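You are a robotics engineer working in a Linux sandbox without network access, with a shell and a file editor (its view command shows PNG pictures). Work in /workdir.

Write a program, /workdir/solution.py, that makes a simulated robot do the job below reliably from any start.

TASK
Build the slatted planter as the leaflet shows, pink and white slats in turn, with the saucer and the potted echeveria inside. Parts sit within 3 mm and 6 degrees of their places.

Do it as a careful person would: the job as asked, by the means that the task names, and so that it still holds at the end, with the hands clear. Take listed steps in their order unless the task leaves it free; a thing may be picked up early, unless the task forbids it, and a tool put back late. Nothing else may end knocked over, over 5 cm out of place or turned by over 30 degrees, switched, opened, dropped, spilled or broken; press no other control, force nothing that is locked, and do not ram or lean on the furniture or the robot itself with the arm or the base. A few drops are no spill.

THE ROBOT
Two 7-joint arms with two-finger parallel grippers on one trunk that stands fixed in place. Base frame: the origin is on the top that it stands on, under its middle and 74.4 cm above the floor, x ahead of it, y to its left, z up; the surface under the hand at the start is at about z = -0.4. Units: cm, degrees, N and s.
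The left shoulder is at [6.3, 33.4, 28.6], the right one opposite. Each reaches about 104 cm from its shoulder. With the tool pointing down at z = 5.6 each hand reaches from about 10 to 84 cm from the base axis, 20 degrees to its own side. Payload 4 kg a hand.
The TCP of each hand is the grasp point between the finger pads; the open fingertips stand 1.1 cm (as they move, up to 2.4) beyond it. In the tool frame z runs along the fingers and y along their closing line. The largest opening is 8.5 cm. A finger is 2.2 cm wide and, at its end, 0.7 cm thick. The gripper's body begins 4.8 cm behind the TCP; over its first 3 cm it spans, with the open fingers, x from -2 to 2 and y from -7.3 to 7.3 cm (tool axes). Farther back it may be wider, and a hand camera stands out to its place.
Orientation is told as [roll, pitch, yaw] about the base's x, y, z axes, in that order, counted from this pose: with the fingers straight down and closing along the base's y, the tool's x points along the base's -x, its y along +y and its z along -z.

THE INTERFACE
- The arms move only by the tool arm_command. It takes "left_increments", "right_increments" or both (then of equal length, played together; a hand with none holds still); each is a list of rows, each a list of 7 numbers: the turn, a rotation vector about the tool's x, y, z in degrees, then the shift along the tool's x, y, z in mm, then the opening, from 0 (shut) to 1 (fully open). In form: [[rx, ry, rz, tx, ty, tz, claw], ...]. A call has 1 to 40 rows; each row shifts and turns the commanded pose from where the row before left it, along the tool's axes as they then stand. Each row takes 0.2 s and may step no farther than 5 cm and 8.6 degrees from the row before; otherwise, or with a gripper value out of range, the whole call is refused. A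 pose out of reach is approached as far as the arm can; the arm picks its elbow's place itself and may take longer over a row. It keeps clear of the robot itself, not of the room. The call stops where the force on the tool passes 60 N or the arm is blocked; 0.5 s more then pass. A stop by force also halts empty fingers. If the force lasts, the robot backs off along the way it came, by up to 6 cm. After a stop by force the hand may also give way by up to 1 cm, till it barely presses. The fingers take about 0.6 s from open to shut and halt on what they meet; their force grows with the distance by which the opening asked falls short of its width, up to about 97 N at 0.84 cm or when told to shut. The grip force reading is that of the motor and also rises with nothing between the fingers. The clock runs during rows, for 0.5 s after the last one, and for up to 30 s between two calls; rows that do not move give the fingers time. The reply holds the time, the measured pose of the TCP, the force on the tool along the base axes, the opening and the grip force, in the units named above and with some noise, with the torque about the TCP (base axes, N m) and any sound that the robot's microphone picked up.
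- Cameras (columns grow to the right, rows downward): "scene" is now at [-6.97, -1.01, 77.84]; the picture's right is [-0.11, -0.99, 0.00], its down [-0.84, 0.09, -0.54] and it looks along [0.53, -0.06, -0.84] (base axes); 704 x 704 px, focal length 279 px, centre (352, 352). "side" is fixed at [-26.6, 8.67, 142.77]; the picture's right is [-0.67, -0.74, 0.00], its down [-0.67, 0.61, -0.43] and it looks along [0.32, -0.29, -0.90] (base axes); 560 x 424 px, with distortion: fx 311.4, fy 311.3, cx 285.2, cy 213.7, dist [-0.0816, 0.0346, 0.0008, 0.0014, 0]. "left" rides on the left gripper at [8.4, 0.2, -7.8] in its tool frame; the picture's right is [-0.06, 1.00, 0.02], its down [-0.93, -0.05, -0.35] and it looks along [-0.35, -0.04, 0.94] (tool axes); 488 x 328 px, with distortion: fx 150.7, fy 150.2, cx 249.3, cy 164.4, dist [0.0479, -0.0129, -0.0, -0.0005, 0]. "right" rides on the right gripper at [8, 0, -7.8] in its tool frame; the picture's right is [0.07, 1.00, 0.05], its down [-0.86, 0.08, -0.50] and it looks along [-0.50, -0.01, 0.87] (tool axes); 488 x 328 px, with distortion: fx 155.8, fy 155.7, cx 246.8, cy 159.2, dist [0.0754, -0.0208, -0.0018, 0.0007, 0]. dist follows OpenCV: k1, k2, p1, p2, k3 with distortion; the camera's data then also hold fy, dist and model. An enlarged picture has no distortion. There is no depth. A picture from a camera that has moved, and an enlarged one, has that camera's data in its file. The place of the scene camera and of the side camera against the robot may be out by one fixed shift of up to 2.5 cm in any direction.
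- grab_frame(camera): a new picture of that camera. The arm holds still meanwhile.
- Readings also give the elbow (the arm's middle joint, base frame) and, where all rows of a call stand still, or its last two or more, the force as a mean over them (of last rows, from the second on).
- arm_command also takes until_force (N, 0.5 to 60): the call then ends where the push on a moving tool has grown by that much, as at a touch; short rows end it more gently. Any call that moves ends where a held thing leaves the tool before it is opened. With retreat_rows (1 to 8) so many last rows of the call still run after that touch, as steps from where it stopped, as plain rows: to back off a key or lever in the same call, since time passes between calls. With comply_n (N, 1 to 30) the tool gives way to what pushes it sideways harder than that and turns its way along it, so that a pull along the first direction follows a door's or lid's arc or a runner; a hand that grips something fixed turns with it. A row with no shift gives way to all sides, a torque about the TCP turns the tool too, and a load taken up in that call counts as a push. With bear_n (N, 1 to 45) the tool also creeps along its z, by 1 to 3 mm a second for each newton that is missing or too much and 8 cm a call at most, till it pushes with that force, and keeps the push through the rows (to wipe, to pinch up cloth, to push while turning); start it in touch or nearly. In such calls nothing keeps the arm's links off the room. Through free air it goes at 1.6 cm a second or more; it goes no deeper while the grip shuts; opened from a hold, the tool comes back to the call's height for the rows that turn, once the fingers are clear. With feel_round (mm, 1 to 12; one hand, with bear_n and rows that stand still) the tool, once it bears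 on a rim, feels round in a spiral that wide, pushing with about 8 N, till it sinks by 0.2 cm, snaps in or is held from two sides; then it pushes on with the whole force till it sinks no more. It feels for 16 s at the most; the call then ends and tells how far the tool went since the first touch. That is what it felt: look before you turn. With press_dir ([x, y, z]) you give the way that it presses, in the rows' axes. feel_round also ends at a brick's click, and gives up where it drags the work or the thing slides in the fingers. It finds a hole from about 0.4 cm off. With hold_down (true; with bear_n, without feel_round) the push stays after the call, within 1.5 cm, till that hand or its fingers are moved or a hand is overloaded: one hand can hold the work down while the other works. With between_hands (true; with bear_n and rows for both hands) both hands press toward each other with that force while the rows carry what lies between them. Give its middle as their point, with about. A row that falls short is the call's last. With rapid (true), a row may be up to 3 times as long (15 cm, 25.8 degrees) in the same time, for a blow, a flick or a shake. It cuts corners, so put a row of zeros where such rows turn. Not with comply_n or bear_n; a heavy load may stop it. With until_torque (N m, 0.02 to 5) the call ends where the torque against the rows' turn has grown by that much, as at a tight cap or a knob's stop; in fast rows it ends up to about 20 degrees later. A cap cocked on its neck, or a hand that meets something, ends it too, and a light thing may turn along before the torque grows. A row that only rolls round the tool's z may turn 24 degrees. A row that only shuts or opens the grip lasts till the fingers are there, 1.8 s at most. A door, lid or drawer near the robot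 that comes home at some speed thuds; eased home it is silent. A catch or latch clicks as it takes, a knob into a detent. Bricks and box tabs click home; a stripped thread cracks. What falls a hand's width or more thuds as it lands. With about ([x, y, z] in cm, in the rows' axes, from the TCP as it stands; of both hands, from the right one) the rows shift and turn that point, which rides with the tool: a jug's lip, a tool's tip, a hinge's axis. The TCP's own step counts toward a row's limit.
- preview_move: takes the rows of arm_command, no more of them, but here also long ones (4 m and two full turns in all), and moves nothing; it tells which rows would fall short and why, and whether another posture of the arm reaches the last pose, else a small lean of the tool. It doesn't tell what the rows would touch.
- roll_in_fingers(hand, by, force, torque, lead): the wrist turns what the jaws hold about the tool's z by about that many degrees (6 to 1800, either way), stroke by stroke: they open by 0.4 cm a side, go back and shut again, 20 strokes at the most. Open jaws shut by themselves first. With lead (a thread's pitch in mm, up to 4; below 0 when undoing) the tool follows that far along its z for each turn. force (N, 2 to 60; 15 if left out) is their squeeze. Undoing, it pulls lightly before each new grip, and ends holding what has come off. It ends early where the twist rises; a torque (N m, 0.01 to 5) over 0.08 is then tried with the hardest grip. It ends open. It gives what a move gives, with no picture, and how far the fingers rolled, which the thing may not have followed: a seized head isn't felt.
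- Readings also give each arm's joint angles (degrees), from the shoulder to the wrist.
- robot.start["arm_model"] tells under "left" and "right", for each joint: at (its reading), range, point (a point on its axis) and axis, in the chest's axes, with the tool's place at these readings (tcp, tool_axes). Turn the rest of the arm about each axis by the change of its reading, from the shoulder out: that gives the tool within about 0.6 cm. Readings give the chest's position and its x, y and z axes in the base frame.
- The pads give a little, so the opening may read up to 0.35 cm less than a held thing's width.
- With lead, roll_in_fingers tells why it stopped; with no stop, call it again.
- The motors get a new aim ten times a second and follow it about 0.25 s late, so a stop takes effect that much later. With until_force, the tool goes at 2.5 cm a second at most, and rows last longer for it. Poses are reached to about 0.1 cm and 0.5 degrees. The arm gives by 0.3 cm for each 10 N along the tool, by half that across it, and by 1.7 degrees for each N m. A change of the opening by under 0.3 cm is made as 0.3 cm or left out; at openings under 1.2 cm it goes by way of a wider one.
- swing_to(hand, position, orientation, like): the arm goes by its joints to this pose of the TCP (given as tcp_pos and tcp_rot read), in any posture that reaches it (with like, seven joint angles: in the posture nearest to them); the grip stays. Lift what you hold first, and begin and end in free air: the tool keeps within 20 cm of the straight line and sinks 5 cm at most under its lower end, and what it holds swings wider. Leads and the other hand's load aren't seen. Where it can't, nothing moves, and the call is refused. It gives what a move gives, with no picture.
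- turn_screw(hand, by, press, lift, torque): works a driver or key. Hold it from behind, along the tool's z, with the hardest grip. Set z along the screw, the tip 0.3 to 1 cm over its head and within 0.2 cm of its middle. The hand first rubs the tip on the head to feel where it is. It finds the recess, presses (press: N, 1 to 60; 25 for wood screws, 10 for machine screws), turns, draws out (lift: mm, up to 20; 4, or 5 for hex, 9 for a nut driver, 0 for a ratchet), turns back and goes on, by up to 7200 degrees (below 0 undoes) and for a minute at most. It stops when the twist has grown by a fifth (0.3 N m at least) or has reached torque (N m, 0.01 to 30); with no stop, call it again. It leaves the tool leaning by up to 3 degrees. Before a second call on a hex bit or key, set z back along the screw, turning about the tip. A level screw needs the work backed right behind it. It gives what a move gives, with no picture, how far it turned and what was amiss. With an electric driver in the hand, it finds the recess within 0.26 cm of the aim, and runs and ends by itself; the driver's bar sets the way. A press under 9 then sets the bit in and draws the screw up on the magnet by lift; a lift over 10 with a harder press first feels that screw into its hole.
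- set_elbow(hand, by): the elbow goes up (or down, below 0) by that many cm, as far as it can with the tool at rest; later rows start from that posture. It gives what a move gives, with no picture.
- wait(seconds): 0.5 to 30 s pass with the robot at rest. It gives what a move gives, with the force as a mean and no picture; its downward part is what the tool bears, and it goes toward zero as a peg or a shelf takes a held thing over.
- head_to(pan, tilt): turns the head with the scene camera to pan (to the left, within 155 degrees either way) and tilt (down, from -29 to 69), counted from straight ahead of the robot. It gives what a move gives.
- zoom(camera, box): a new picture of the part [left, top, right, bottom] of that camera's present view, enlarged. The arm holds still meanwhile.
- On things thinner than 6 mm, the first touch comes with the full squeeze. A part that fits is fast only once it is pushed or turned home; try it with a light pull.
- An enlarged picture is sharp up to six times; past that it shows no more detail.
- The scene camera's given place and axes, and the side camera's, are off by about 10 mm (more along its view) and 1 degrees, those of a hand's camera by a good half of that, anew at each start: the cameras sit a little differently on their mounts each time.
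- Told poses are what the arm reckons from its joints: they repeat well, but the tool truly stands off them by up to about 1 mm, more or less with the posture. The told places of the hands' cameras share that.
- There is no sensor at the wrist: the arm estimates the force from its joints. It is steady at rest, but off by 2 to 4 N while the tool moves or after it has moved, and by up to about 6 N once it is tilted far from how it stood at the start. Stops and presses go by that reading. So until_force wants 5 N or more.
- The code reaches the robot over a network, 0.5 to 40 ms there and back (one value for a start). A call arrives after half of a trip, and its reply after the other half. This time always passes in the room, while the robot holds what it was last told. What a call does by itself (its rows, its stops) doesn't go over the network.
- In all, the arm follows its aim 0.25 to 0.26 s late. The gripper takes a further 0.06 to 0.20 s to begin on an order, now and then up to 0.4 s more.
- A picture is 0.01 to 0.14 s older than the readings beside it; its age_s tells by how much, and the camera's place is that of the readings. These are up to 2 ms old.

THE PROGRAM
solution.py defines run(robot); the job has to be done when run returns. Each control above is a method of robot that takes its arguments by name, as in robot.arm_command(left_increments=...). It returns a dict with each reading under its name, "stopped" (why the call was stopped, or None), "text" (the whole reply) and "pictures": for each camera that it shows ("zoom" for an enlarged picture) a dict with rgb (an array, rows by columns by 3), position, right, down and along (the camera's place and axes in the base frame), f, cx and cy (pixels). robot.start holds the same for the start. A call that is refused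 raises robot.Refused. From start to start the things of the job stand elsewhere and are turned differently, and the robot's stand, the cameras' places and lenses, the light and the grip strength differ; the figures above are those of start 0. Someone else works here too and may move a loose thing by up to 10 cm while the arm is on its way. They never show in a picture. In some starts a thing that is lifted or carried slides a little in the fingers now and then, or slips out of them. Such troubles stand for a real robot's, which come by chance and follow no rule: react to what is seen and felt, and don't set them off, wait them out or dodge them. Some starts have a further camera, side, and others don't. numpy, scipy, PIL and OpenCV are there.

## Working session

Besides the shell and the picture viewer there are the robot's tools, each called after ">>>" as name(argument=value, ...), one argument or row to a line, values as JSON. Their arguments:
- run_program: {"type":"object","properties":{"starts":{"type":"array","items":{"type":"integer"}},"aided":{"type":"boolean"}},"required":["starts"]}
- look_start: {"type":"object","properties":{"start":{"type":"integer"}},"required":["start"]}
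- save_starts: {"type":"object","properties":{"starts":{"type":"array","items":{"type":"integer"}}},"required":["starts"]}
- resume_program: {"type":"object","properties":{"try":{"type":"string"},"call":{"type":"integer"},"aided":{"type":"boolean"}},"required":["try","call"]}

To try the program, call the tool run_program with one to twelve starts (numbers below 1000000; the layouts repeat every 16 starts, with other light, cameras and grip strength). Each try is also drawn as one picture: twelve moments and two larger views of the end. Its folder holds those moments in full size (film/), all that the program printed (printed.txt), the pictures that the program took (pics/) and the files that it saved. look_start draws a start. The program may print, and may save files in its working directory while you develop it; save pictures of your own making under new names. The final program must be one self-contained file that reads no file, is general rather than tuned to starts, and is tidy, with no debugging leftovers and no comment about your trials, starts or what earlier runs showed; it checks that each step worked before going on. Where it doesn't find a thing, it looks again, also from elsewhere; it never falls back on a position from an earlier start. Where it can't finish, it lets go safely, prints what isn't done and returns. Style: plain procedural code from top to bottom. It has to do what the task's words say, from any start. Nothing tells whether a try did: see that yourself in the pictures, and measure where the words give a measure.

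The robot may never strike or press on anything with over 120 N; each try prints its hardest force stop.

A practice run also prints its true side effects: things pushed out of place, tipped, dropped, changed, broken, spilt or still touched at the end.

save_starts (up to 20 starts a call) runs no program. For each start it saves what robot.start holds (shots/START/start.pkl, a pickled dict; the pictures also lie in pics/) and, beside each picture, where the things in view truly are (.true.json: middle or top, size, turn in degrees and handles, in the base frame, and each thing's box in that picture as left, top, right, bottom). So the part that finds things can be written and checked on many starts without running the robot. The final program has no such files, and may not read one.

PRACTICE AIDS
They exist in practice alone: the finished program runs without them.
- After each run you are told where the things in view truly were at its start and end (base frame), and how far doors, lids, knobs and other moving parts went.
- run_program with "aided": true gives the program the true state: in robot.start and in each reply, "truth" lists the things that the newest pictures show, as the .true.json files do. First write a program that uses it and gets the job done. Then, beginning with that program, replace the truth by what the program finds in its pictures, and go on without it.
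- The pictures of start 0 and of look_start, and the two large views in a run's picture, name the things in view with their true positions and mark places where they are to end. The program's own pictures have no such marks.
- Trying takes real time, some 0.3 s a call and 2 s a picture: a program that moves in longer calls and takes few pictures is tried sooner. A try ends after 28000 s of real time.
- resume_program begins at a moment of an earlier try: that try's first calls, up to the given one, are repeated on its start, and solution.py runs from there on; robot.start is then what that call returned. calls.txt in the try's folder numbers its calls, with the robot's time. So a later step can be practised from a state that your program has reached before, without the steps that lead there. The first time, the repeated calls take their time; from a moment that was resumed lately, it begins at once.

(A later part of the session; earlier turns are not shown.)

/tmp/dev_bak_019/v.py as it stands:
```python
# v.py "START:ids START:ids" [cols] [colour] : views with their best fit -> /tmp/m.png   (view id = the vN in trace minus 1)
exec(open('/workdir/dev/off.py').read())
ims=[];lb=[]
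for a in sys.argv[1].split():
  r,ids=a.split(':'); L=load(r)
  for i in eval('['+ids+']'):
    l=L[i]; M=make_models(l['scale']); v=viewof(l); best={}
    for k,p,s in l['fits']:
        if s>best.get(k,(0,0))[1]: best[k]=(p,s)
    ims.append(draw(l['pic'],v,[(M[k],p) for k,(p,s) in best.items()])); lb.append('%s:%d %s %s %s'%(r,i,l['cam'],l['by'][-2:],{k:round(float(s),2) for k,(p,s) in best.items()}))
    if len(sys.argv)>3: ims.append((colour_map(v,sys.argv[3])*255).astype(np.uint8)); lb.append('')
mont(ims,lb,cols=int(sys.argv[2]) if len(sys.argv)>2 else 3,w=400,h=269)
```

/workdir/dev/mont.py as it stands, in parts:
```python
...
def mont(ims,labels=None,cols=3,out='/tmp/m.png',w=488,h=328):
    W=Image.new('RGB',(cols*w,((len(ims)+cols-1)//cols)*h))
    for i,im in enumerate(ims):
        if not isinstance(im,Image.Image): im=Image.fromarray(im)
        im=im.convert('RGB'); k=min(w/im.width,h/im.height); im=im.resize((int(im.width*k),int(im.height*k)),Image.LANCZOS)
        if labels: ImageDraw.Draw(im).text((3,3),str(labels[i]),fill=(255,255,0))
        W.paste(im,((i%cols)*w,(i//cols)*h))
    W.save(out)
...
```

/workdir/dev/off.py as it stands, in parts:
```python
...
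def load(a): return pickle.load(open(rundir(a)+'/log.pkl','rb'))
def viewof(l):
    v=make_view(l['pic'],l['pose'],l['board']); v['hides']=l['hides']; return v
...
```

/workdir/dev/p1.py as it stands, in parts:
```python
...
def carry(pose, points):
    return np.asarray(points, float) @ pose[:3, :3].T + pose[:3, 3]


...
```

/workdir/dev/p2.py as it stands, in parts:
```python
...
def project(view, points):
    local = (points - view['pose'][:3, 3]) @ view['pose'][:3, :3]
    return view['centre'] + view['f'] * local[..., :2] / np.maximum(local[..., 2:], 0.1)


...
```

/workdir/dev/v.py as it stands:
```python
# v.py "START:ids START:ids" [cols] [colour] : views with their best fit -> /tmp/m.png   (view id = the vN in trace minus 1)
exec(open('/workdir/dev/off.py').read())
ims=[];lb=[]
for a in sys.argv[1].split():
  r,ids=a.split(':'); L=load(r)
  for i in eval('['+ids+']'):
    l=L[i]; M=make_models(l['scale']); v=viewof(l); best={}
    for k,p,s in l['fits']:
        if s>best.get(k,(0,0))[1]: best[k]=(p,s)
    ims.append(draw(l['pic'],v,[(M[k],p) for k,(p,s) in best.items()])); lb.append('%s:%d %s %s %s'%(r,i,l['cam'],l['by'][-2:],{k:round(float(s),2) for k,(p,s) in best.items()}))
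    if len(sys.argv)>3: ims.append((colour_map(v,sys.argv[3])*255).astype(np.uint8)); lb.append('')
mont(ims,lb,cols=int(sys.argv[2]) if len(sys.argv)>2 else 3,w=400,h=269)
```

>>> run_program(
  starts=[300,301,302,303,304,305,306,307,308,309,310,311],
)

```text
start 300: the program ran to its end; ended at 507 s after 406 calls; force stops 0; side effects: none; picture: runs/023_start300/film.png
truly, at the start (base frame, cm): pink slat middle [28.1, 21.1, 4.7], turned 83.0 degrees; white slat middle [23.5, -13.6, 4.7], turned -97.0 degrees; pink slat middle [28.6, 25.2, 4.7], turned 83.0 degrees; white slat middle [27.6, 17.0, 4.7], turned 83.0 degrees; pink slat middle [24.1, -9.5, 4.7], turned 83.0 degrees; white slat middle [23.0, -17.7, 4.7], turned 83.0 degrees; pink slat middle [29.2, 29.2, 4.7], turned -97.0 degrees; white slat middle [22.5, -21.7, 4.7], turned 83.0 degrees; top ring middle [41.4, 21.4, 2.2], turned 83.0 degrees; drip saucer middle [45.6, -9.0, 1.8], turned -98.0 degrees; potted echeveria middle [37.0, -24.7, 6.0], turned 101.0 degrees; planter leaflet middle [60.9, -2.6, 13.1], turned -98.0 degrees; planter project board middle [34.5, 2.6, 1.0], turned -97.0 degrees; planter base middle [30.7, 3.1, 1.6], turned -97.0 degrees; cactus middle [58.1, 57.0, 7.9], turned -67.0 degrees; brush pot middle [68.8, 32.3, 4.6], turned 4.0 degrees
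truly, at the end (base frame, cm): pink slat middle [31.0, 7.1, 5.0], turned 173.0 degrees; white slat middle [32.9, -0.1, 5.0], turned -142.0 degrees; pink slat middle [34.5, 2.6, 5.0], turned 82.0 degrees; white slat middle [27.3, 0.7, 5.0], turned 128.0 degrees; pink slat middle [26.5, 3.6, 5.0], turned 82.0 degrees; white slat middle [28.0, 6.3, 5.0], turned 38.0 degrees; pink slat middle [30.0, -0.8, 5.0], turned -7.0 degrees; white slat middle [33.7, 5.6, 5.0], turned 127.0 degrees; top ring middle [30.5, 3.1, 7.9], turned 37.0 degrees; drip saucer middle [30.5, 3.1, 2.5], turned 164.0 degrees; potted echeveria middle [30.5, 3.2, 7.1], turned 138.0 degrees; yellow t-shirt middle [34.3, 58.7, 3.4], its own corners (two of the hem, then the upper outer ends) [[28.0, 57.1, 0.0], [33.6, 61.1, 0.0], [44.6, 56.3, 0.0], [36.2, 54.5, 0.0]], the middle of its top edge [35.5, 56.4, 7.5], 17% lying open; clear tub middle [12.0, 63.6, 6.4], turned 111.0 degrees; cactus middle [58.1, 57.0, 7.9], turned -67.0 degrees
The planter is built.

start 301: the program ran to its end; ended at 562 s after 433 calls; force stops 0; side effects: none; picture: runs/023_start301/film.png
truly, at the start (base frame, cm): pink slat middle [24.6, -11.2, 4.0], turned -99.0 degrees; white slat middle [29.2, 19.4, 4.0], turned 81.0 degrees; pink slat middle [29.8, 23.4, 4.0], turned 81.0 degrees; white slat middle [30.5, 27.5, 4.0], turned 81.0 degrees; pink slat middle [28.6, 15.3, 4.0], turned -99.0 degrees; white slat middle [24.0, -15.2, 4.0], turned 81.0 degrees; pink slat middle [23.4, -19.3, 4.0], turned 81.0 degrees; white slat middle [22.7, -23.3, 4.0], turned 81.0 degrees; top ring middle [43.1, 21.2, 1.5], turned 35.0 degrees; drip saucer middle [40.7, -3.0, 1.2], turned -163.0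 degrees; potted echeveria middle [32.8, -23.6, 5.4], turned 118.0 degrees; planter leaflet middle [61.6, -2.6, 12.5], turned -99.0 degrees; planter project board middle [35.3, 0.8, 0.4], turned -99.0 degrees; planter base middle [31.4, 1.3, 1.0], turned -99.0 degrees; yellow t-shirt middle [36.2, 56.9, 2.7], its own corners (two of the hem, then the upper outer ends) [[29.9, 55.3, -0.7], [35.5, 59.3, -0.7], [46.5, 54.2, -0.6], [38.0, 52.6, -0.7]], the middle of its top edge [37.4, 54.5, 6.9], 17% lying open
truly, at the end (base frame, cm): pink slat middle [31.0, -2.7, 4.3], turned 173.0 degrees; white slat middle [28.3, -1.1, 4.3], turned 128.0 degrees; pink slat middle [35.4, 0.8, 4.3], turned 83.0 degrees; white slat middle [34.6, 3.7, 4.3], turned 128.0 degrees; pink slat middle [32.0, 5.3, 4.3], turned -7.0 degrees; white slat middle [33.9, -1.9, 4.3], turned 38.0 degrees; pink slat middle [27.5, 1.8, 4.3], turned 84.0 degrees; white slat middle [29.0, 4.4, 4.3], turned 38.0 degrees; top ring middle [31.4, 1.3, 7.3], turned -7.0 degrees; drip saucer middle [31.5, 1.3, 1.9], turned 175.0 degrees; potted echeveria middle [31.4, 1.3, 6.4], turned 155.0 degrees; yellow t-shirt middle [36.2, 56.9, 2.7], its own corners (two of the hem, then the upper outer ends) [[29.9, 55.3, -0.7], [35.5, 59.3, -0.7], [46.5, 54.2, -0.6], [38.0, 52.6, -0.7]], the middle of its top edge [37.4, 54.5, 6.9], 17% lying open
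The planter is built.

start 302: the program ran to its end; ended at 613 s after 467 calls; force stops 0; side effects: none; picture: runs/023_start302/film.png
truly, at the start (base frame, cm): pink slat middle [26.2, -19.4, 4.7], turned 83.0 degrees; white slat middle [31.0, 19.7, 4.7], turned 83.0 degrees; pink slat middle [31.5, 23.8, 4.7], turned 83.0 degrees; white slat middle [30.5, 15.6, 4.7], turned 83.0 degrees; pink slat middle [25.7, -23.6, 4.7], turned -97.0 degrees; white slat middle [32.0, 27.9, 4.7], turned 83.0 degrees; pink slat middle [26.7, -15.3, 4.7], turned 83.0 degrees; white slat middle [27.2, -11.2, 4.7], turned -97.0 degrees; top ring middle [44.4, 20.1, 2.2], turned 57.0 degrees; drip saucer middle [45.9, 2.7, 1.8], turned -127.0 degrees; potted echeveria middle [43.4, -28.3, 6.1], turned 137.0 degrees; planter leaflet middle [64.6, -0.5, 13.1], turned -97.0 degrees; planter base middle [33.7, 1.6, 1.6], turned -97.0 degrees; planter project board middle [37.7, 1.1, 1.0], turned -97.0 degrees
truly, at the end (base frame, cm): pink slat middle [34.1, 5.6, 5.0], turned 174.0 degrees; white slat middle [31.2, 4.8, 5.0], turned -141.0 degrees; pink slat middle [33.2, -2.4, 5.0], turned 174.0 degrees; white slat middle [30.5, -0.9, 5.0], turned 129.0 degrees; pink slat middle [29.7, 2.1, 5.0], turned -97.0 degrees; white slat middle [36.9, 4.1, 5.0], turned 129.0 degrees; pink slat middle [37.7, 1.2, 5.0], turned 83.0 degrees; white slat middle [36.2, -1.6, 5.0], turned -141.0 degrees; top ring middle [33.7, 1.6, 8.0], turned 39.0 degrees; drip saucer middle [33.7, 1.6, 2.5], turned -118.0 degrees; potted echeveria middle [33.7, 1.7, 7.1], turned 176.0 degrees; yellow t-shirt middle [36.8, 57.3, 3.3], its own corners (two of the hem, then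 the upper outer ends) [[30.6, 55.5, 0.0], [36.2, 59.6, 0.0], [47.2, 54.9, 0.0], [38.8, 53.1, -0.1]], the middle of its top edge [38.1, 54.9, 7.5], 17% lying open; brush pot middle [64.4, 50.7, 4.6], turned -20.0 degrees
The pink slat slipped out of the fingers.
The pink slat slipped out of the fingers.
The planter is built.

start 303: the program ran to its end; ended at 474 s after 382 calls; force stops 0; side effects: none; picture: runs/023_start303/film.png
truly, at the start (base frame, cm): pink slat middle [31.0, -22.8, 4.4], turned 98.0 degrees; white slat middle [24.3, 22.8, 4.4], turned -82.0 degrees; pink slat middle [24.9, 18.8, 4.4], turned 98.0 degrees; white slat middle [29.8, -14.9, 4.4], turned 98.0 degrees; pink slat middle [26.1, 10.9, 4.4], turned 98.0 degrees; white slat middle [25.5, 14.8, 4.4], turned -82.0 degrees; pink slat middle [30.4, -18.9, 4.4], turned 98.0 degrees; white slat middle [31.6, -26.8, 4.4], turned 98.0 degrees; top ring middle [36.3, 18.8, 2.0], turned -62.0 degrees; drip saucer middle [45.9, 3.7, 1.7], turned 18.0 degrees; potted echeveria middle [47.7, -21.8, 5.8], turned 56.0 degrees; planter leaflet middle [63.4, 3.1, 13.0], turned -82.0 degrees; planter project board middle [36.4, -0.8, 0.9], turned -82.0 degrees; planter base middle [32.7, -1.3, 1.5], turned -82.0 degrees; cactus middle [60.9, 45.3, 7.8], turned 130.0 degrees
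truly, at the end (base frame, cm): pink slat middle [33.2, -5.1, 4.7], turned 8.0 degrees; white slat middle [35.0, 1.9, 4.7], turned -37.0 degrees; pink slat middle [36.5, -0.7, 4.7], turned 97.0 degrees; white slat middle [29.6, 1.1, 4.7], turned 53.0 degrees; pink slat middle [32.1, 2.6, 4.7], turned -173.0 degrees; white slat middle [30.3, -4.3, 4.7], turned -37.0 degrees; pink slat middle [28.8, -1.8, 4.7], turned 98.0 degrees; white slat middle [35.8, -3.6, 4.7], turned 53.0 degrees; top ring middle [32.7, -1.2, 7.6], turned -82.0 degrees; drip saucer middle [32.6, -1.1, 2.4], turned 12.0 degrees; potted echeveria middle [32.7, -1.2, 6.8], turned 94.0 degrees; yellow t-shirt middle [20.9, 53.2, 3.3], its own corners (two of the hem, then the upper outer ends) [[15.4, 49.9, -0.1], [19.7, 55.3, -0.1], [31.6, 53.6, -0.1], [23.9, 49.6, -0.1]], the middle of its top edge [22.8, 51.2, 7.5], 17% lying open; clear tub middle [46.9, 59.4, 6.3], turned -69.0 degrees; cactus middle [1.9, 50.1, 7.8], turned -174.0 degrees; cactus middle [60.9, 45.3, 7.8], turned 130.0 degrees
The planter is built.

start 304: the program ran to its end; ended at 586 s after 471 calls; force stops 0; side effects: none; picture: runs/023_start304/film.png
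truly, at the start (base frame, cm): pink slat middle [26.5, 15.9, 4.3], turned 88.0 degrees; white slat middle [25.4, -14.2, 4.3], turned 88.0 degrees; pink slat middle [26.9, 28.0, 4.3], turned 88.0 degrees; white slat middle [26.8, 24.0, 4.3], turned 88.0 degrees; pink slat middle [25.1, -22.3, 4.3], turned 88.0 degrees; white slat middle [25.3, -18.2, 4.3], turned 88.0 degrees; pink slat middle [26.7, 20.0, 4.3], turned 88.0 degrees; white slat middle [25.6, -10.2, 4.3], turned 88.0 degrees; top ring middle [39.6, 21.5, 1.9], turned -119.0 degrees; drip saucer middle [34.9, -14.4, 1.6], turned 69.0 degrees; potted echeveria middle [32.6, -27.4, 5.7], turned 143.0 degrees; planter leaflet middle [61.6, 3.0, 12.9], turned -91.0 degrees; planter project board middle [34.6, 2.5, 0.8], turned -92.0 degrees; planter base middle [30.8, 2.7, 1.4], turned -92.0 degrees; yellow t-shirt middle [29.1, 58.4, 3.1], its own corners (two of the hem, then the upper outer ends) [[23.0, 56.2, -0.2], [28.2, 60.7, -0.2], [39.6, 56.9, -0.2], [31.4, 54.4, -0.3]], the middle of its top edge [30.6, 56.2, 7.3], 17% lying open
truly, at the end (base frame, cm): pink slat middle [31.1, 6.7, 4.6], turned 178.0 degrees; white slat middle [28.1, 0.1, 4.6], turned 132.0 degrees; pink slat middle [30.8, -1.1, 4.6], turned -3.0 degrees; white slat middle [33.6, -0.1, 4.6], turned -138.0 degrees; pink slat middle [27.0, 2.9, 4.6], turned 88.0 degrees; white slat middle [28.3, 5.6, 4.6], turned 42.0 degrees; pink slat middle [34.9, 2.6, 4.6], turned 88.0 degrees; white slat middle [33.9, 5.4, 4.6], turned 132.0 degrees; top ring middle [30.9, 2.7, 7.5], turned -138.0 degrees; drip saucer middle [30.9, 2.8, 2.2], turned 101.0 degrees; potted echeveria middle [30.9, 2.7, 6.7], turned -175.0 degrees; yellow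 t-shirt middle [29.1, 58.4, 3.1], its own corners (two of the hem, then the upper outer ends) [[23.0, 56.2, -0.2], [28.2, 60.7, -0.2], [39.6, 56.9, -0.2], [31.4, 54.4, -0.3]], the middle of its top edge [30.6, 56.2, 7.3], 17% lying open
The pink slat slipped out of the fingers.
The white slat slipped out of the fingers.
The planter is built.

start 305: the program ran to its end; ended at 497 s after 392 calls; force stops 0; side effects: none; picture: runs/023_start305/film.png
truly, at the start (base frame, cm): pink slat middle [23.4, 18.5, 4.5], turned -78.0 degrees; white slat middle [24.3, 14.4, 4.5], turned -79.0 degrees; pink slat middle [25.2, 10.4, 4.5], turned 103.0 degrees; white slat middle [26.1, 6.3, 4.5], turned 103.0 degrees; pink slat middle [32.0, -20.1, 4.5], turned 103.0 degrees; white slat middle [33.8, -28.2, 4.5], turned 103.0 degrees; pink slat middle [32.9, -24.1, 4.5], turned 103.0 degrees; white slat middle [34.7, -32.2, 4.5], turned -77.0 degrees; top ring middle [39.5, 15.5, 2.0], turned -93.0 degrees; drip saucer middle [50.2, -13.5, 1.6], turned 117.0 degrees; potted echeveria middle [53.8, -27.1, 5.9], turned 96.0 degrees; planter leaflet middle [64.4, 1.0, 12.9], turned -77.0 degrees; planter project board middle [37.8, -4.9, 0.8], turned -77.0 degrees; planter base middle [33.9, -5.8, 1.4], turned -77.0 degrees
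truly, at the end (base frame, cm): pink slat middle [37.9, -4.9, 4.8], turned -78.0 degrees; white slat middle [36.1, -2.4, 4.8], turned -33.0 degrees; pink slat middle [33.1, -1.8, 4.8], turned 12.0 degrees; white slat middle [31.8, -9.2, 4.8], turned -33.0 degrees; pink slat middle [30.0, -6.6, 4.8], turned 102.0 degrees; white slat middle [37.3, -8.0, 4.8], turned -123.0 degrees; pink slat middle [34.8, -9.7, 4.8], turned 12.0 degrees; white slat middle [30.6, -3.6, 4.8], turned 57.0 degrees; top ring middle [34.0, -5.8, 7.8], turned -123.0 degrees; drip saucer middle [34.1, -5.7, 2.3], turned 99.0 degrees; potted echeveria middle [34.0, -5.7, 7.0], turned 138.0 degrees; cactus middle [14.4, -54.8, 7.7], turned -95.0 degrees; yellow t-shirt middle [18.3, 47.7, 3.2], its own corners (two of the hem, then the upper outer ends) [[12.9, 44.0, -0.2], [16.8, 49.7, -0.2], [28.8, 49.0, -0.2], [21.5, 44.4, -0.2]], the middle of its top edge [20.3, 45.9, 7.3], 17% lying open; brush pot middle [48.3, 54.0, 4.4], turned -54.0 degrees
The planter is built.

start 306: the program ran to its end; ended at 688 s after 516 calls; force stops 0; side effects: none; picture: runs/023_start306/film.png
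truly, at the start (base frame, cm): pink slat middle [23.8, 20.7, 4.3], turned -86.0 degrees; white slat middle [22.9, 32.4, 4.3], turned 94.0 degrees; pink slat middle [23.2, 28.5, 4.3], turned 94.0 degrees; white slat middle [26.0, -8.6, 4.3], turned -86.0 degrees; pink slat middle [25.7, -4.7, 4.3], turned 94.0 degrees; white slat middle [26.3, -12.5, 4.3], turned 94.0 degrees; pink slat middle [23.5, 24.6, 4.3], turned 94.0 degrees; white slat middle [26.6, -16.4, 4.3], turned 94.0 degrees; top ring middle [35.3, 28.7, 1.9], turned -71.0 degrees; drip saucer middle [44.2, 12.0, 1.6], turned 30.0 degrees; potted echeveria middle [36.9, -19.4, 5.6], turned 82.0 degrees; brush pot middle [41.4, 65.6, 4.5], turned -17.0 degrees; planter base middle [29.4, 8.4, 1.4], turned -86.0 degrees; yellow t-shirt middle [21.3, 63.6, 3.2], its own corners (two of the hem, then the upper outer ends) [[15.5, 60.6, -0.1], [20.2, 65.7, -0.1], [32.0, 63.3, -0.1], [24.0, 59.8, -0.2]], the middle of its top edge [23.1, 61.5, 7.4], 17% lying open; planter project board middle [33.1, 8.7, 0.9], turned -86.0 degrees; planter leaflet middle [60.0, 9.3, 13.0], turned -87.0 degrees
truly, at the end (base frame, cm): pink slat middle [29.0, 12.0, 4.6], turned 5.0 degrees; white slat middle [32.3, 5.8, 4.6], turned 50.0 degrees; pink slat middle [25.6, 7.9, 4.6], turned 95.0 degrees; white slat middle [31.8, 11.2, 4.6], turned -40.0 degrees; pink slat middle [29.7, 4.5, 4.6], turned 5.0 degrees; white slat middle [26.9, 5.3, 4.6], turned 140.0 degrees; pink slat middle [33.2, 8.6, 4.6], turned 95.0 degrees; white slat middle [26.4, 10.7, 4.6], turned 50.0 degrees; top ring middle [29.4, 8.3, 7.4], turned -84.0 degrees; drip saucer middle [29.4, 8.3, 2.3], turned 21.0 degrees; potted echeveria middle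 [29.4, 8.2, 6.6], turned 55.0 degrees; yellow t-shirt middle [21.3, 63.6, 3.2], its own corners (two of the hem, then the upper outer ends) [[15.5, 60.6, -0.1], [20.2, 65.7, -0.1], [32.0, 63.3, -0.1], [24.0, 59.8, -0.2]], the middle of its top edge [23.1, 61.5, 7.4], 17% lying open; brush pot middle [41.4, 65.6, 4.5], turned -17.0 degrees; clear tub middle [-2.1, 58.9, 6.3], turned -49.0 degrees
The potted echeveria slipped out of the fingers.
The planter is built.

start 307: the program ran to its end; ended at 490 s after 401 calls; force stops 0; side effects: none; picture: runs/023_start307/film.png
truly, at the start (base frame, cm): pink slat middle [26.1, 11.5, 4.5], turned -82.0 degrees; white slat middle [30.5, -18.4, 4.5], turned -82.0 degrees; pink slat middle [24.9, 19.5, 4.5], turned 98.0 degrees; white slat middle [31.1, -22.4, 4.5], turned -82.0 degrees; pink slat middle [31.7, -26.4, 4.5], turned 98.0 degrees; white slat middle [24.4, 23.5, 4.5], turned -82.0 degrees; pink slat middle [25.5, 15.5, 4.5], turned -82.0 degrees; white slat middle [29.9, -14.4, 4.5], turned 98.0 degrees; top ring middle [38.0, 19.4, 2.1], turned 98.0 degrees; drip saucer middle [43.2, 3.8, 1.8], turned 95.0 degrees; potted echeveria middle [38.0, -30.3, 5.9], turned -121.0 degrees; planter leaflet middle [62.4, 9.4, 13.1], turned -81.0 degrees; planter base middle [32.8, -0.8, 1.6], turned -82.0 degrees; planter project board middle [36.5, -0.2, 1.0], turned -82.0 degrees
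truly, at the end (base frame, cm): pink slat middle [36.7, -0.2, 4.8], turned -81.0 degrees; white slat middle [36.0, -3.1, 4.8], turned -126.0 degrees; pink slat middle [29.0, -1.4, 4.8], turned 99.0 degrees; white slat middle [29.7, 1.6, 4.8], turned -126.0 degrees; pink slat middle [33.4, -4.7, 4.8], turned 9.0 degrees; white slat middle [35.2, 2.4, 4.8], turned -36.0 degrees; pink slat middle [32.3, 3.1, 4.8], turned 9.0 degrees; white slat middle [30.5, -3.9, 4.8], turned -36.0 degrees; top ring middle [32.8, -0.7, 7.7], turned 54.0 degrees; drip saucer middle [32.8, -0.8, 2.4], turned 58.0 degrees; potted echeveria middle [32.8, -0.7, 6.9], turned -68.0 degrees; yellow t-shirt middle [21.0, 53.7, 3.3], its own corners (two of the hem, then the upper outer ends) [[15.4, 50.4, 0.0], [19.7, 55.8, 0.0], [31.6, 54.2, 0.0], [24.0, 50.2, -0.1]], the middle of its top edge [22.9, 51.8, 7.5], 17% lying open
The planter is built.

start 308: the program ran to its end; ended at 485 s after 396 calls; force stops 0; side effects: none; picture: runs/023_start308/film.png
truly, at the start (base frame, cm): pink slat middle [26.5, 33.3, 4.2], turned 92.0 degrees; white slat middle [26.9, 25.2, 4.2], turned 92.0 degrees; pink slat middle [28.6, -13.6, 4.2], turned -88.0 degrees; white slat middle [26.7, 29.3, 4.2], turned -88.0 degrees; pink slat middle [28.7, -17.7, 4.2], turned 92.0 degrees; white slat middle [27.1, 21.1, 4.2], turned 92.0 degrees; pink slat middle [28.4, -9.5, 4.2], turned 92.0 degrees; white slat middle [28.2, -5.5, 4.2], turned 92.0 degrees; top ring middle [37.0, 27.8, 1.7], turned -157.0 degrees; drip saucer middle [49.8, -3.4, 1.4], turned -86.0 degrees; potted echeveria middle [39.2, -20.6, 5.5], turned -122.0 degrees; planter leaflet middle [63.4,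 10.2, 12.7], turned -88.0 degrees; planter project board middle [36.4, 8.2, 0.6], turned -88.0 degrees; planter base middle [32.5, 8.0, 1.2], turned -88.0 degrees; cactus middle [61.5, 56.1, 7.5], turned -128.0 degrees
truly, at the end (base frame, cm): pink slat middle [32.4, 11.9, 4.5], turned 2.0 degrees; white slat middle [35.3, 10.9, 4.5], turned 138.0 degrees; pink slat middle [32.7, 4.0, 4.5], turned -177.0 degrees; white slat middle [29.6, 10.7, 4.5], turned 47.0 degrees; pink slat middle [28.6, 7.8, 4.5], turned 93.0 degrees; white slat middle [29.9, 5.0, 4.5], turned 137.0 degrees; pink slat middle [36.5, 8.1, 4.5], turned 92.0 degrees; white slat middle [35.5, 5.3, 4.5], turned 48.0 degrees; top ring middle [32.6, 7.9, 7.4], turned -178.0 degrees; drip saucer middle [32.6, 8.1, 2.1], turned 171.0 degrees; potted echeveria middle [32.5, 8.0, 6.6], turned -74.0 degrees; yellow t-shirt middle [26.4, 63.5, 2.9], its own corners (two of the hem, then the upper outer ends) [[20.5, 60.7, -0.4], [25.4, 65.7, -0.4], [37.0, 62.8, -0.4], [29.0, 59.6, -0.5]], the middle of its top edge [28.1, 61.3, 7.1], 17% lying open; cactus middle [61.5, 56.1, 7.5], turned -128.0 degrees
The planter is built.

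start 309: the program ran to its end; ended at 474 s after 399 calls; force stops 0; side effects: none; picture: runs/023_start309/film.png
truly, at the start (base frame, cm): pink slat middle [25.1, -22.4, 4.0], turned -99.0 degrees; white slat middle [31.4, 18.2, 4.0], turned 81.0 degrees; pink slat middle [30.2, 10.5, 4.0], turned -99.0 degrees; white slat middle [30.8, 14.3, 4.0], turned -99.0 degrees; pink slat middle [25.7, -18.5, 4.0], turned 81.0 degrees; white slat middle [24.5, -26.2, 4.0], turned 81.0 degrees; pink slat middle [29.6, 6.6, 4.0], turned -99.0 degrees; white slat middle [23.9, -30.1, 4.0], turned 81.0 degrees; top ring middle [41.1, 10.3, 1.6], turned -71.0 degrees; drip saucer middle [45.4, -24.5, 1.3], turned 114.0 degrees; potted echeveria middle [31.1, -34.3, 5.3], turned 7.0 degrees; planter leaflet middle [62.9, -11.4, 12.7], turned -99.0 degrees; cactus middle [70.1, 20.4, 7.5], turned -157.0 degrees; planter project board middle [35.9, -7.2, 0.5], turned -99.0 degrees; planter base middle [32.2, -6.7, 1.1], turned -99.0 degrees; cactus middle [57.3, -56.8, 7.5], turned 69.0 degrees
truly, at the end (base frame, cm): pink slat middle [28.5, -6.0, 4.3], turned -99.0 degrees; white slat middle [29.2, -8.8, 4.3], turned 126.0 degrees; pink slat middle [32.9, -2.9, 4.3], turned 171.0 degrees; white slat middle [30.0, -3.6, 4.3], turned -144.0 degrees; pink slat middle [31.7, -10.4, 4.3], turned -9.0 degrees; white slat middle [34.5, -9.7, 4.3], turned 36.0 degrees; pink slat middle [36.0, -7.2, 4.3], turned -99.0 degrees; white slat middle [35.4, -4.4, 4.3], turned 127.0 degrees; top ring middle [32.2, -6.6, 7.1], turned -54.0 degrees; drip saucer middle [32.3, -6.6, 1.9], turned 119.0 degrees; potted echeveria middle [32.3, -6.6, 6.3], turned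 57.0 degrees; yellow t-shirt middle [37.0, 48.9, 2.9], its own corners (two of the hem, then the upper outer ends) [[30.7, 47.4, -0.4], [36.4, 51.3, -0.4], [47.3, 46.2, -0.4], [38.8, 44.6, -0.5]], the middle of its top edge [38.2, 46.5, 7.1], 17% lying open; cactus middle [57.3, -56.8, 7.5], turned 69.0 degrees; clear tub middle [60.9, 44.1, 6.0], turned 37.0 degrees
The planter is built.

start 310: the program ran to its end; ended at 572 s after 434 calls; force stops 0; side effects: none; picture: runs/023_start310/film.png
truly, at the start (base frame, cm): pink slat middle [33.3, 27.3, 3.8], turned -103.0 degrees; white slat middle [35.1, 35.0, 3.8], turned -103.0 degrees; pink slat middle [24.0, -13.2, 3.8], turned -103.0 degrees; white slat middle [32.4, 23.5, 3.8], turned 77.0 degrees; pink slat middle [26.6, -1.7, 3.8], turned 77.0 degrees; white slat middle [34.2, 31.2, 3.8], turned 77.0 degrees; pink slat middle [24.8, -9.4, 3.8], turned 77.0 degrees; white slat middle [25.7, -5.5, 3.8], turned 77.0 degrees; top ring middle [46.6, 25.2, 1.3], turned 74.0 degrees; drip saucer middle [35.9, -3.3, 1.0], turned 59.0 degrees; potted echeveria middle [29.7, -17.5, 5.1], turned 38.0 degrees; cactus middle [74.4, 52.1, 7.2], turned 112.0 degrees; planter leaflet middle [64.4, 4.6, 12.4], turned -102.0 degrees; planter project board middle [37.8, 9.0, 0.3], turned -103.0 degrees; planter base middle [34.1, 9.8, 0.8], turned -103.0 degrees; yellow t-shirt middle [42.9, 64.9, 2.6], its own corners (two of the hem, then the upper outer ends) [[36.5, 63.8, -0.7], [42.5, 67.3, -0.7], [53.0, 61.5, -0.7], [44.4, 60.5, -0.8]], the middle of its top edge [43.9, 62.4, 6.8], 17% lying open
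truly, at the end (base frame, cm): pink slat middle [35.0, 13.5, 4.0], turned -14.0 degrees; white slat middle [30.7, 7.8, 4.0], turned 121.0 degrees; pink slat middle [37.8, 8.8, 4.0], turned -104.0 degrees; white slat middle [32.0, 13.1, 4.0], turned -149.0 degrees; pink slat middle [33.1, 6.1, 4.0], turned 166.0 degrees; white slat middle [37.3, 11.7, 4.0], turned -59.0 degrees; pink slat middle [30.3, 10.7, 4.0], turned 76.0 degrees; white slat middle [36.0, 6.4, 4.0], turned 31.0 degrees; top ring middle [34.0, 9.8, 6.9], turned 31.0 degrees; drip saucer middle [34.1, 9.7, 1.7], turned 60.0 degrees; potted echeveria middle [34.1, 9.9, 6.1], turned 69.0 degrees; brush pot middle [16.1, 62.9, 3.9], turned -104.0 degrees; yellow t-shirt middle [42.9, 64.9, 2.6], its own corners (two of the hem, then the upper outer ends) [[36.5, 63.8, -0.7], [42.5, 67.3, -0.7], [53.0, 61.5, -0.7], [44.4, 60.5, -0.8]], the middle of its top edge [43.9, 62.4, 6.8], 17% lying open
The white slat slipped out of the fingers.
The planter is built.

start 311: the program ran to its end; ended at 614 s after 509 calls; force stops 0; side effects: none; picture: runs/023_start311/film.png
truly, at the start (base frame, cm): pink slat middle [21.4, 23.1, 4.4], turned 100.0 degrees; white slat middle [22.8, 14.9, 4.4], turned 100.0 degrees; pink slat middle [22.1, 19.0, 4.4], turned 100.0 degrees; white slat middle [23.5, 10.8, 4.4], turned 100.0 degrees; pink slat middle [30.1, -28.4, 4.4], turned -80.0 degrees; white slat middle [28.0, -16.1, 4.4], turned -80.0 degrees; pink slat middle [29.4, -24.3, 4.4], turned 100.0 degrees; white slat middle [28.7, -20.2, 4.4], turned 100.0 degrees; top ring middle [34.7, 18.3, 1.8], turned -101.0 degrees; drip saucer middle [47.1, -3.6, 1.5], turned -68.0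 degrees; potted echeveria middle [41.9, -28.8, 5.8], turned -48.0 degrees; planter leaflet middle [61.5, 3.4, 12.8], turned -80.0 degrees; planter project board middle [34.6, -1.1, 0.7], turned -80.0 degrees; planter base middle [30.6, -1.8, 1.3], turned -80.0 degrees
truly, at the end (base frame, cm): pink slat middle [34.5, -1.3, 4.7], turned 100.0 degrees; white slat middle [28.2, -5.2, 4.7], turned 145.0 degrees; pink slat middle [29.8, 2.1, 4.7], turned -170.0 degrees; white slat middle [32.9, 1.4, 4.7], turned 145.0 degrees; pink slat middle [31.2, -5.9, 4.7], turned -170.0 degrees; white slat middle [33.8, -4.3, 4.7], turned -125.0 degrees; pink slat middle [26.5, -2.7, 4.7], turned 100.0 degrees; white slat middle [27.2, 0.4, 4.7], turned 55.0 degrees; top ring middle [30.5, -1.9, 7.7], turned -125.0 degrees; drip saucer middle [30.6, -1.8, 2.2], turned -90.0 degrees; potted echeveria middle [30.5, -1.9, 6.9], turned -8.0 degrees; cactus middle [38.8, 58.7, 7.6], turned 117.0 degrees; yellow t-shirt middle [17.8, 52.4, 3.0], its own corners (two of the hem, then the upper outer ends) [[12.3, 49.0, -0.4], [16.5, 54.5, -0.4], [28.4, 53.1, -0.4], [20.8, 49.0, -0.4]], the middle of its top edge [19.7, 50.5, 7.2], 17% lying open
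The planter is built.
```

```bash
cd /workdir/dev && python sd.py 023; cd ../runs; grep -c "seek" 023*/trace.txt | tr '\n' ' '; echo; grep -h "seated" 023*/trace.txt | sed -E 's/.*float64\(([0-9.]+)\).*/\1/' | sort -n | head -8 | tr '\n' ' '; echo; grep -h "lower_into" 023*/trace.txt | awk '{print $NF}' | sort -n | awk '{a[NR]=$1} END{print a[1],a[2],a[int(NR/2)],a[NR-8],a[NR-5],a[NR-3],a[NR-2],a[NR-1],a[NR]}'; grep -h solve_mount 023*/trace.txt | awk '{print $(NF-1),$NF}' | sort -k2 -n | tail -3
```

```text
start300 
start301 v17 saucer/blue Csc v35
start302 
start303 
start304 
start305 
start306 v17 saucer/blue Csc v33 | v33 slat/pink cj v44 | v113 pot/clay cDscacac v142
start307 
start308 
start309 
start310 
start311 v17 saucer/blue cjjjjjjjjac v54
132 of 132
023_start300/trace.txt:0 023_start301/trace.txt:2 023_start302/trace.txt:4 023_start303/trace.txt:0 023_start304/trace.txt:4 023_start305/trace.txt:0 023_start306/trace.txt:4 023_start307/trace.txt:0 023_start308/trace.txt:0 023_start309/trace.txt:0 023_start310/trace.txt:2 023_start311/trace.txt:0 
0.68 0.69 0.69 0.71 0.72 0.72 0.72 0.72 
-0.06 -0.06 0.04 0.62 0.65 0.66 0.66 0.70 1.00
0.98 0.47)
1.02 0.48)
0.97 0.59)
```

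View /workdir/runs/023_start306/film.png

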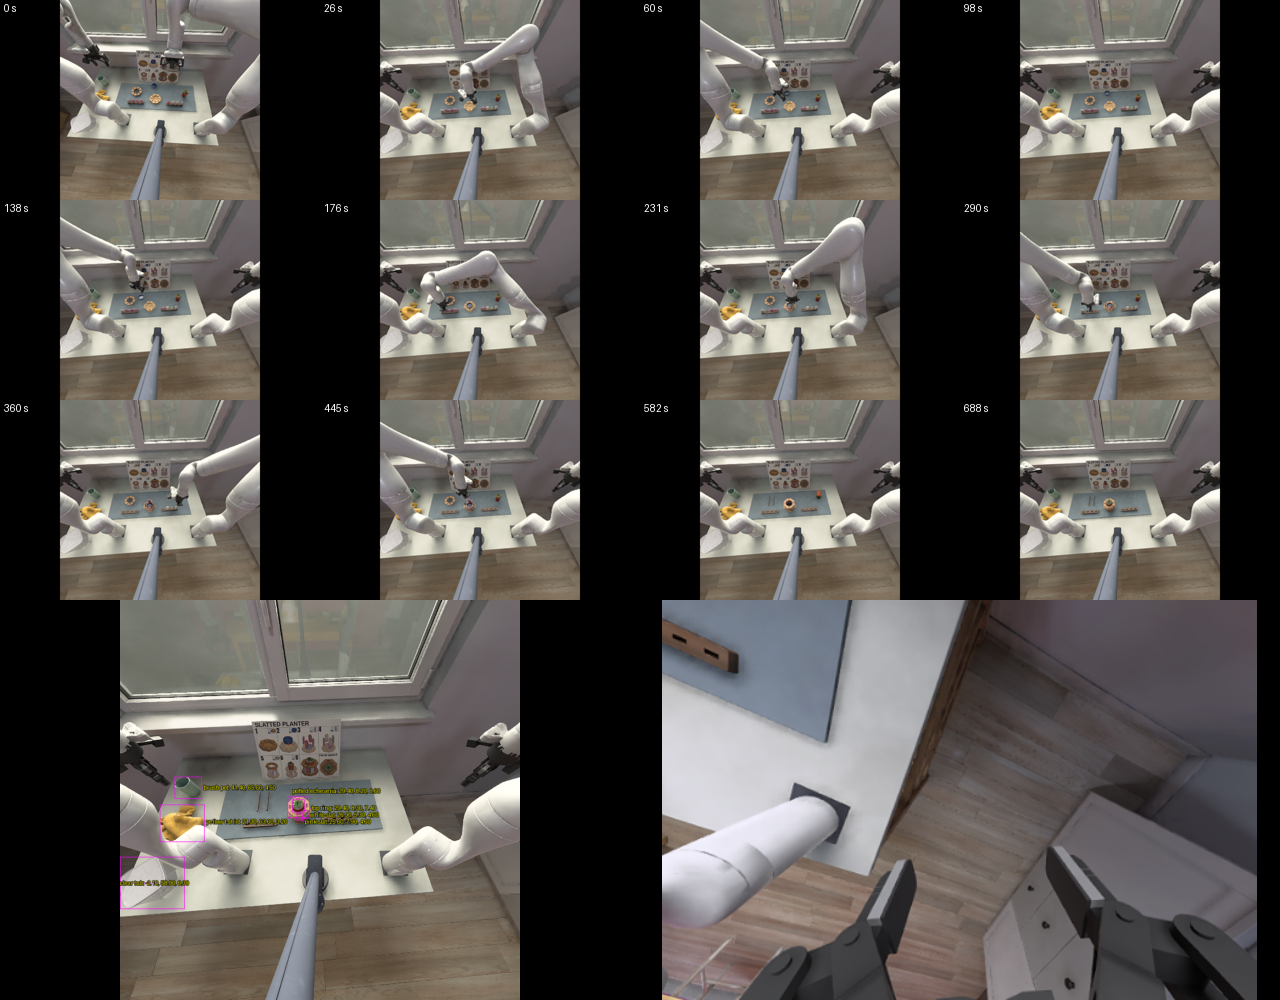

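```bash
cd /workdir/runs && t(){ awk -v a=$2 -v b=$3 '{v=substr($2,2)+0} v>=a && v<=b' $(ls -d 023_*$1)/trace.txt | cut -c1-200; }; t 311 17 27 | grep -v " off "; t 311 45 54 | grep -v " off "; echo; t 306 33 44 | grep -v " off "; cd ../dev; python v.py "023_start311:19,20,21 023_start306:36,37,38" 3
```

```text
  84.8 v17    match full rack/None@[22.23 16.99  1.76] -> ([22.43 16.93  1.78 -0.32 -0.04 99.71] 0.76) 
  84.8 v17   find_slats  -> True 
  84.8 v17    match pot/clay@[0.   0.   8.75] -> ([ 42.2  -28.77   8.75  -0.01  -0.02   0.02] 0.88) 
  84.8 v17   spot_upright pot/clay@[0.   0.   8.75] -> True 
  84.8 v17    match saucer/blue@[0.   0.   2.49] -> ([47.09 -3.48  2.49  0.    0.    0.08] 0.60) 
  84.8 v17    match saucer/blue@[0.   0.   2.49] -> ([50.62 -4.19  2.49  0.    0.   -0.  ] 0.12) 
  84.8 v17   spot_upright saucer/blue@[0.   0.   2.49] -> True 
  84.8 v17    match ring/wood@[0.   0.   2.29] -> ([ 34.55  18.24   2.29   0.    -0.   -10.67] 1.00) 
  84.8 v17   spot_upright ring/wood@[0.   0.   2.29] -> True 
  84.8 v17  survey  -> None cpu7
  84.8 v17  > install saucer/blue@[47.09 -3.48  2.49]
  84.8 v17   choose_grip saucer/blue@[47.09 -3.48  2.49] -> (2.03 right grip([  0.    0.   -0.9   0.   -0.  120. ] w5.84 o7.4 build)) cpu10
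 109.8 v19   match saucer/blue@[47.09 -3.48  2.49] -> ([47.03 -3.6   2.61  0.05 -0.2   0.17] 0.80) 
 109.8 v19   choose_grip saucer/blue@[47.03 -3.6   2.61] -> (1.67 right grip([  0.    0.   -0.9   0.   -0.  120. ] w5.84 o7.4 build)) cpu5
 125.5 v20   close_on right saucer/blue@[47.03 -3.6   2.61] -> True 
 128.7 v20   carry_to right saucer/blue@[47.04 -3.59  2.58] -> True 
 128.7 v21   held True change [ 0.01  0.01 -0.57  0.38 -0.68 -0.18] shares [0.28 0.81 0.82 0.54] w 5.68 16.5 
 129.7 v22   held True change [-0.01 -0.03  0.01  0.02  0.02 -0.02] shares [0.86 0.88 0.87 0.84] w 5.68 16.8 
 129.7 v23   planter True [ 0.  0. -0.] [1. 1. 1.]
 137.3 v23   lower_into right -> 0.63 
 138.4 v24   held True change [ 0.02  0.01  0.02 -0.04  0.03 -0.02] shares [0.86 0.86 0.86 0.61] w 5.68 17.3 
 139.5 v25   held True change [-0.01 -0.   -0.   -0.03  0.01 -0.02] shares [0.86 0.86 0.87 0.81] w 5.68 16.9 
 139.5 v26   planter True [0.01 0.02 0.02] [0.99 0.99 0.98]
 147.0 v26   lower_into right -> 0.62 
 148.1 v27   held True change [-0.01 -0.01 -0.01  0.01 -0.01 -0.02] shares [0.86 0.86 0.87 0.75] w 5.68 16.6 
 202.3 v45    held True change [ 0.   -0.05 -0.04  0.01 -1.12 -0.05] shares [0.6  0.85 0.86 0.53] w 5.68 16.0 
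 210.6 v45   set_aside right saucer/blue@[30.58 -1.8   5.4 ] -> None 
 210.6 v45   choose_grip saucer/blue@[ 38.14 -13.81   2.59] -> (1.00 right grip([  0.    0.   -0.9   0.   -0.  120. ] w5.84 o7.4 build)) cpu4
 217.8 v47   match saucer/blue@[ 38.14 -13.81   2.59] -> ([ 38.16 -13.82   2.59  -0.01  -0.21 -35.07] 0.81) 
 217.8 v48    match pot/clay@[ 42.2  -28.77   8.75] -> ([ 41.94 -29.02   8.74  -0.01  -0.     0.03] 0.97) 
 217.8 v48    match pot/clay@[ 42.2  -28.77   8.75] -> ([ 41.84 -33.31   8.75   0.    -0.    -0.02] 0.42) 
 217.8 v48    match pot/clay@[ 42.2  -28.77   8.75] -> ([ 41.62 -38.69   8.75  -0.    -0.    -0.03] 0.44) 
 217.8 v48   spot_upright pot/clay@[ 42.2  -28.77   8.75] -> True 
 217.8 v48   choose_grip saucer/blue@[ 38.16 -13.82   2.59] -> (1.00 right grip([  0.    0.   -0.9   0.   -0.  105. ] w5.84 o7.4 build)) cpu4
 233.3 v49   close_on right saucer/blue@[ 38.16 -13.82   2.59] -> True 
 236.2 v49   carry_to right saucer/blue@[ 38.16 -13.82   2.59] -> True 
 236.2 v50   held True change [ 0.01 -0.07  0.03  0.17  0.03  0.03] shares [0.88 0.89 0.89 0.9 ] w 5.83 17.2 
 237.2 v51   held True change [-0.    0.01 -0.01 -0.01 -0.02  0.  ] shares [0.88 0.91 0.91 0.88] w 5.83 17.4 
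 237.2 v52   planter True [-0.13  0.05  0.13] [0.98 0.98 0.96]
 242.6 v52   lower_into right -> 0.06 
 248.1 v54   planter True [-0.12  0.03  0.16] [0.97 0.97 0.97]
 248.1 v54   match saucer/blue@[30.48 -1.8   3.23] -> ([ 30.53  -1.72   3.19  -1.38   0.9  -19.96] 0.86) 
 248.1 v54   seated True [('[ 0.05  0.07 -0.04 -1.2   1.12  0.12]', np.float64(0.86))] 
 248.1 v54  install saucer/blue@[47.09 -3.48  2.49] -> True cpu28
 248.1 v54  > install slat/pink@[ 30.14 -28.35   4.34]
 248.1 v54   choose_grip slat/pink@[ 30.14 -28.35   4.34] -> (0.82 right grip([   0.    -0.    -3.4   -0.    -0.  -180. ] w0.60 o2.5 build)) 

 161.1 v33   planter True [ 0.01 -0.02 -0.1 ] [0.97 0.97 0.36]
 161.1 v33   match saucer/blue@[29.38  8.35  3.19] -> ([ 29.39   8.38   3.12  -0.8    1.85 -10.58] 0.81) 
 161.1 v33   seated True [('[ 0.01  0.03 -0.08 -0.62  1.92  0.06]', np.float64(0.81))] 
 161.1 v33  install saucer/blue@[44.23 12.01  2.51] -> True cpu28
 161.1 v33  > install slat/pink@[23.19 28.54  4.21]
 161.1 v33   choose_grip slat/pink@[23.19 28.54  4.21] -> (2.35 right grip([   0.1    0.    -3.2    9.4    0.  -179.8] w0.56 o2.5 build)) 
 173.5 v35   match slat/pink@[23.19 28.54  4.21] -> ([23.11 28.48  4.08 -0.68 -0.22 94.29] 0.78) 
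 173.5 v35   choose_grip slat/pink@[23.11 28.48  4.08] -> (2.05 right grip([   0.1    0.    -3.2    9.4    0.  -179.8] w0.56 o2.5 build)) 
 184.8 v36   close_on right slat/pink@[23.11 28.48  4.08] -> True 
 188.7 v36   carry_to right slat/pink@[23.14 28.48  4.15] -> True 
 188.7 v37   held True change [-0.   -0.01 -0.    0.56  0.   -0.13] shares [0.65] w 0.56 83.4 
 190.2 v38   held True change [-0.   -0.02 -0.    0.51  0.   -0.06] shares [0.73] w 0.56 83.6 
 190.2 v39   planter True [-0.03 -0.    0.05] [0.98 0.98 0.98]
 195.2 v39   lower_into right -> 0.65 
 196.4 v40   held True change [-0.    0.02 -0.    0.68  0.   -0.29] shares [0.78] w 0.56 83.9 
 197.5 v41   held True change [-0.    0.   -0.   -0.04  0.   -0.04] shares [0.73] w 0.56 83.2 
 197.5 v42   planter True [ 0.02 -0.01  0.04] [0.95 0.95 0.94]
 202.0 v42   lower_into right -> -0.02 
 207.2 v44   planter True [-0.01 -0.01 -0.17] [0.89 0.89 0.63]
 207.2 v44   match slat/pink@[25.55  8.07  4.46] -> ([25.57  8.1   4.58 -0.23 -0.07 94.2 ] 0.80) 
 207.2 v44   seated True [('[ 0.01  0.03  0.12 -0.09 -0.19 -0.09]', np.float64(0.8))] 
 207.2 v44  install slat/pink@[23.19 28.54  4.21] -> True cpu2
 207.2 v44  > install slat/pink@[25.64 -4.68  4.28]
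 207.2 v44   choose_grip slat/pink@[25.64 -4.68  4.28] -> (0.87 right grip([   0.    -0.    -3.2   -0.    -0.  -180. ] w0.56 o2.5 build)) 
```

View /tmp/m.png

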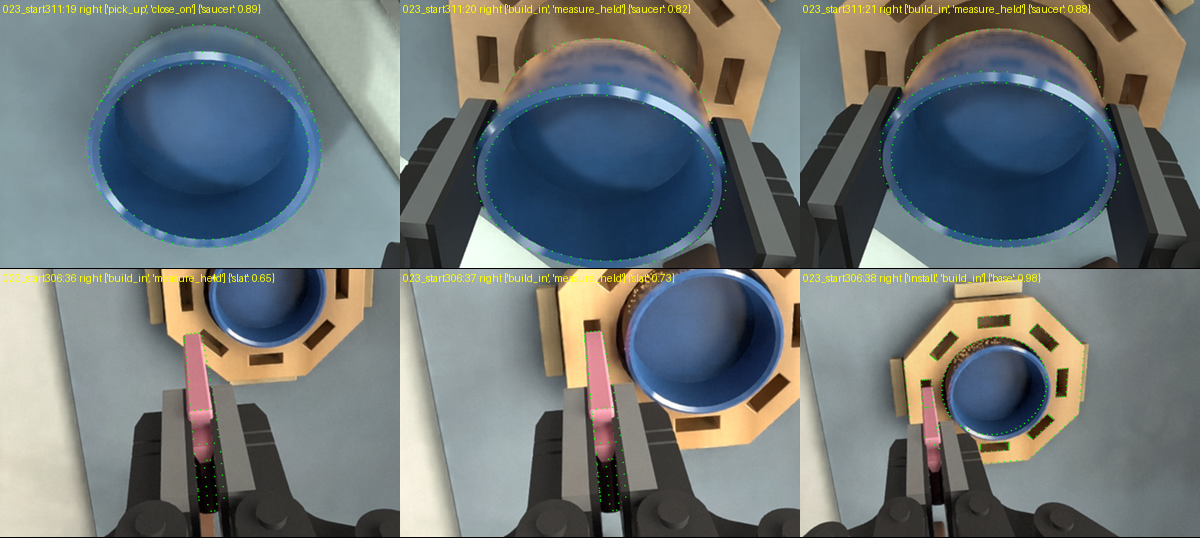

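```bash
cd /workdir/dev && cat > /tmp/lf.py <<'EOF'
exec(open('/workdir/dev/off.py').read())
ims=[];lb=[]
for d in sorted(glob.glob('/workdir/runs/023_*'))+sorted(glob.glob('/workdir/runs/019_*')):
    L=pickle.load(open(d+'/log.pkl','rb')); l=L[0]; B=L[20]['parts'][0]['pose']; s=L[20]['scale']; v=viewof(l)
    c=carry(B,np.array([[33*s,15,21],[33*s,-15,21],[28*s,-15,0],[28*s,15,0]]))
    H=cv2.getPerspectiveTransform(project(v,c).astype(np.float32),np.float32([[0,0],[240,0],[240,170],[0,170]]))
    ims.append(cv2.warpPerspective(l['pic']['rgb'],H,(240,170),flags=cv2.INTER_CUBIC)); lb.append(d[-3:]); del L
mont(ims,lb,cols=6,w=240,h=170)
EOF
python /tmp/lf.py
```

```text
(no output)
```

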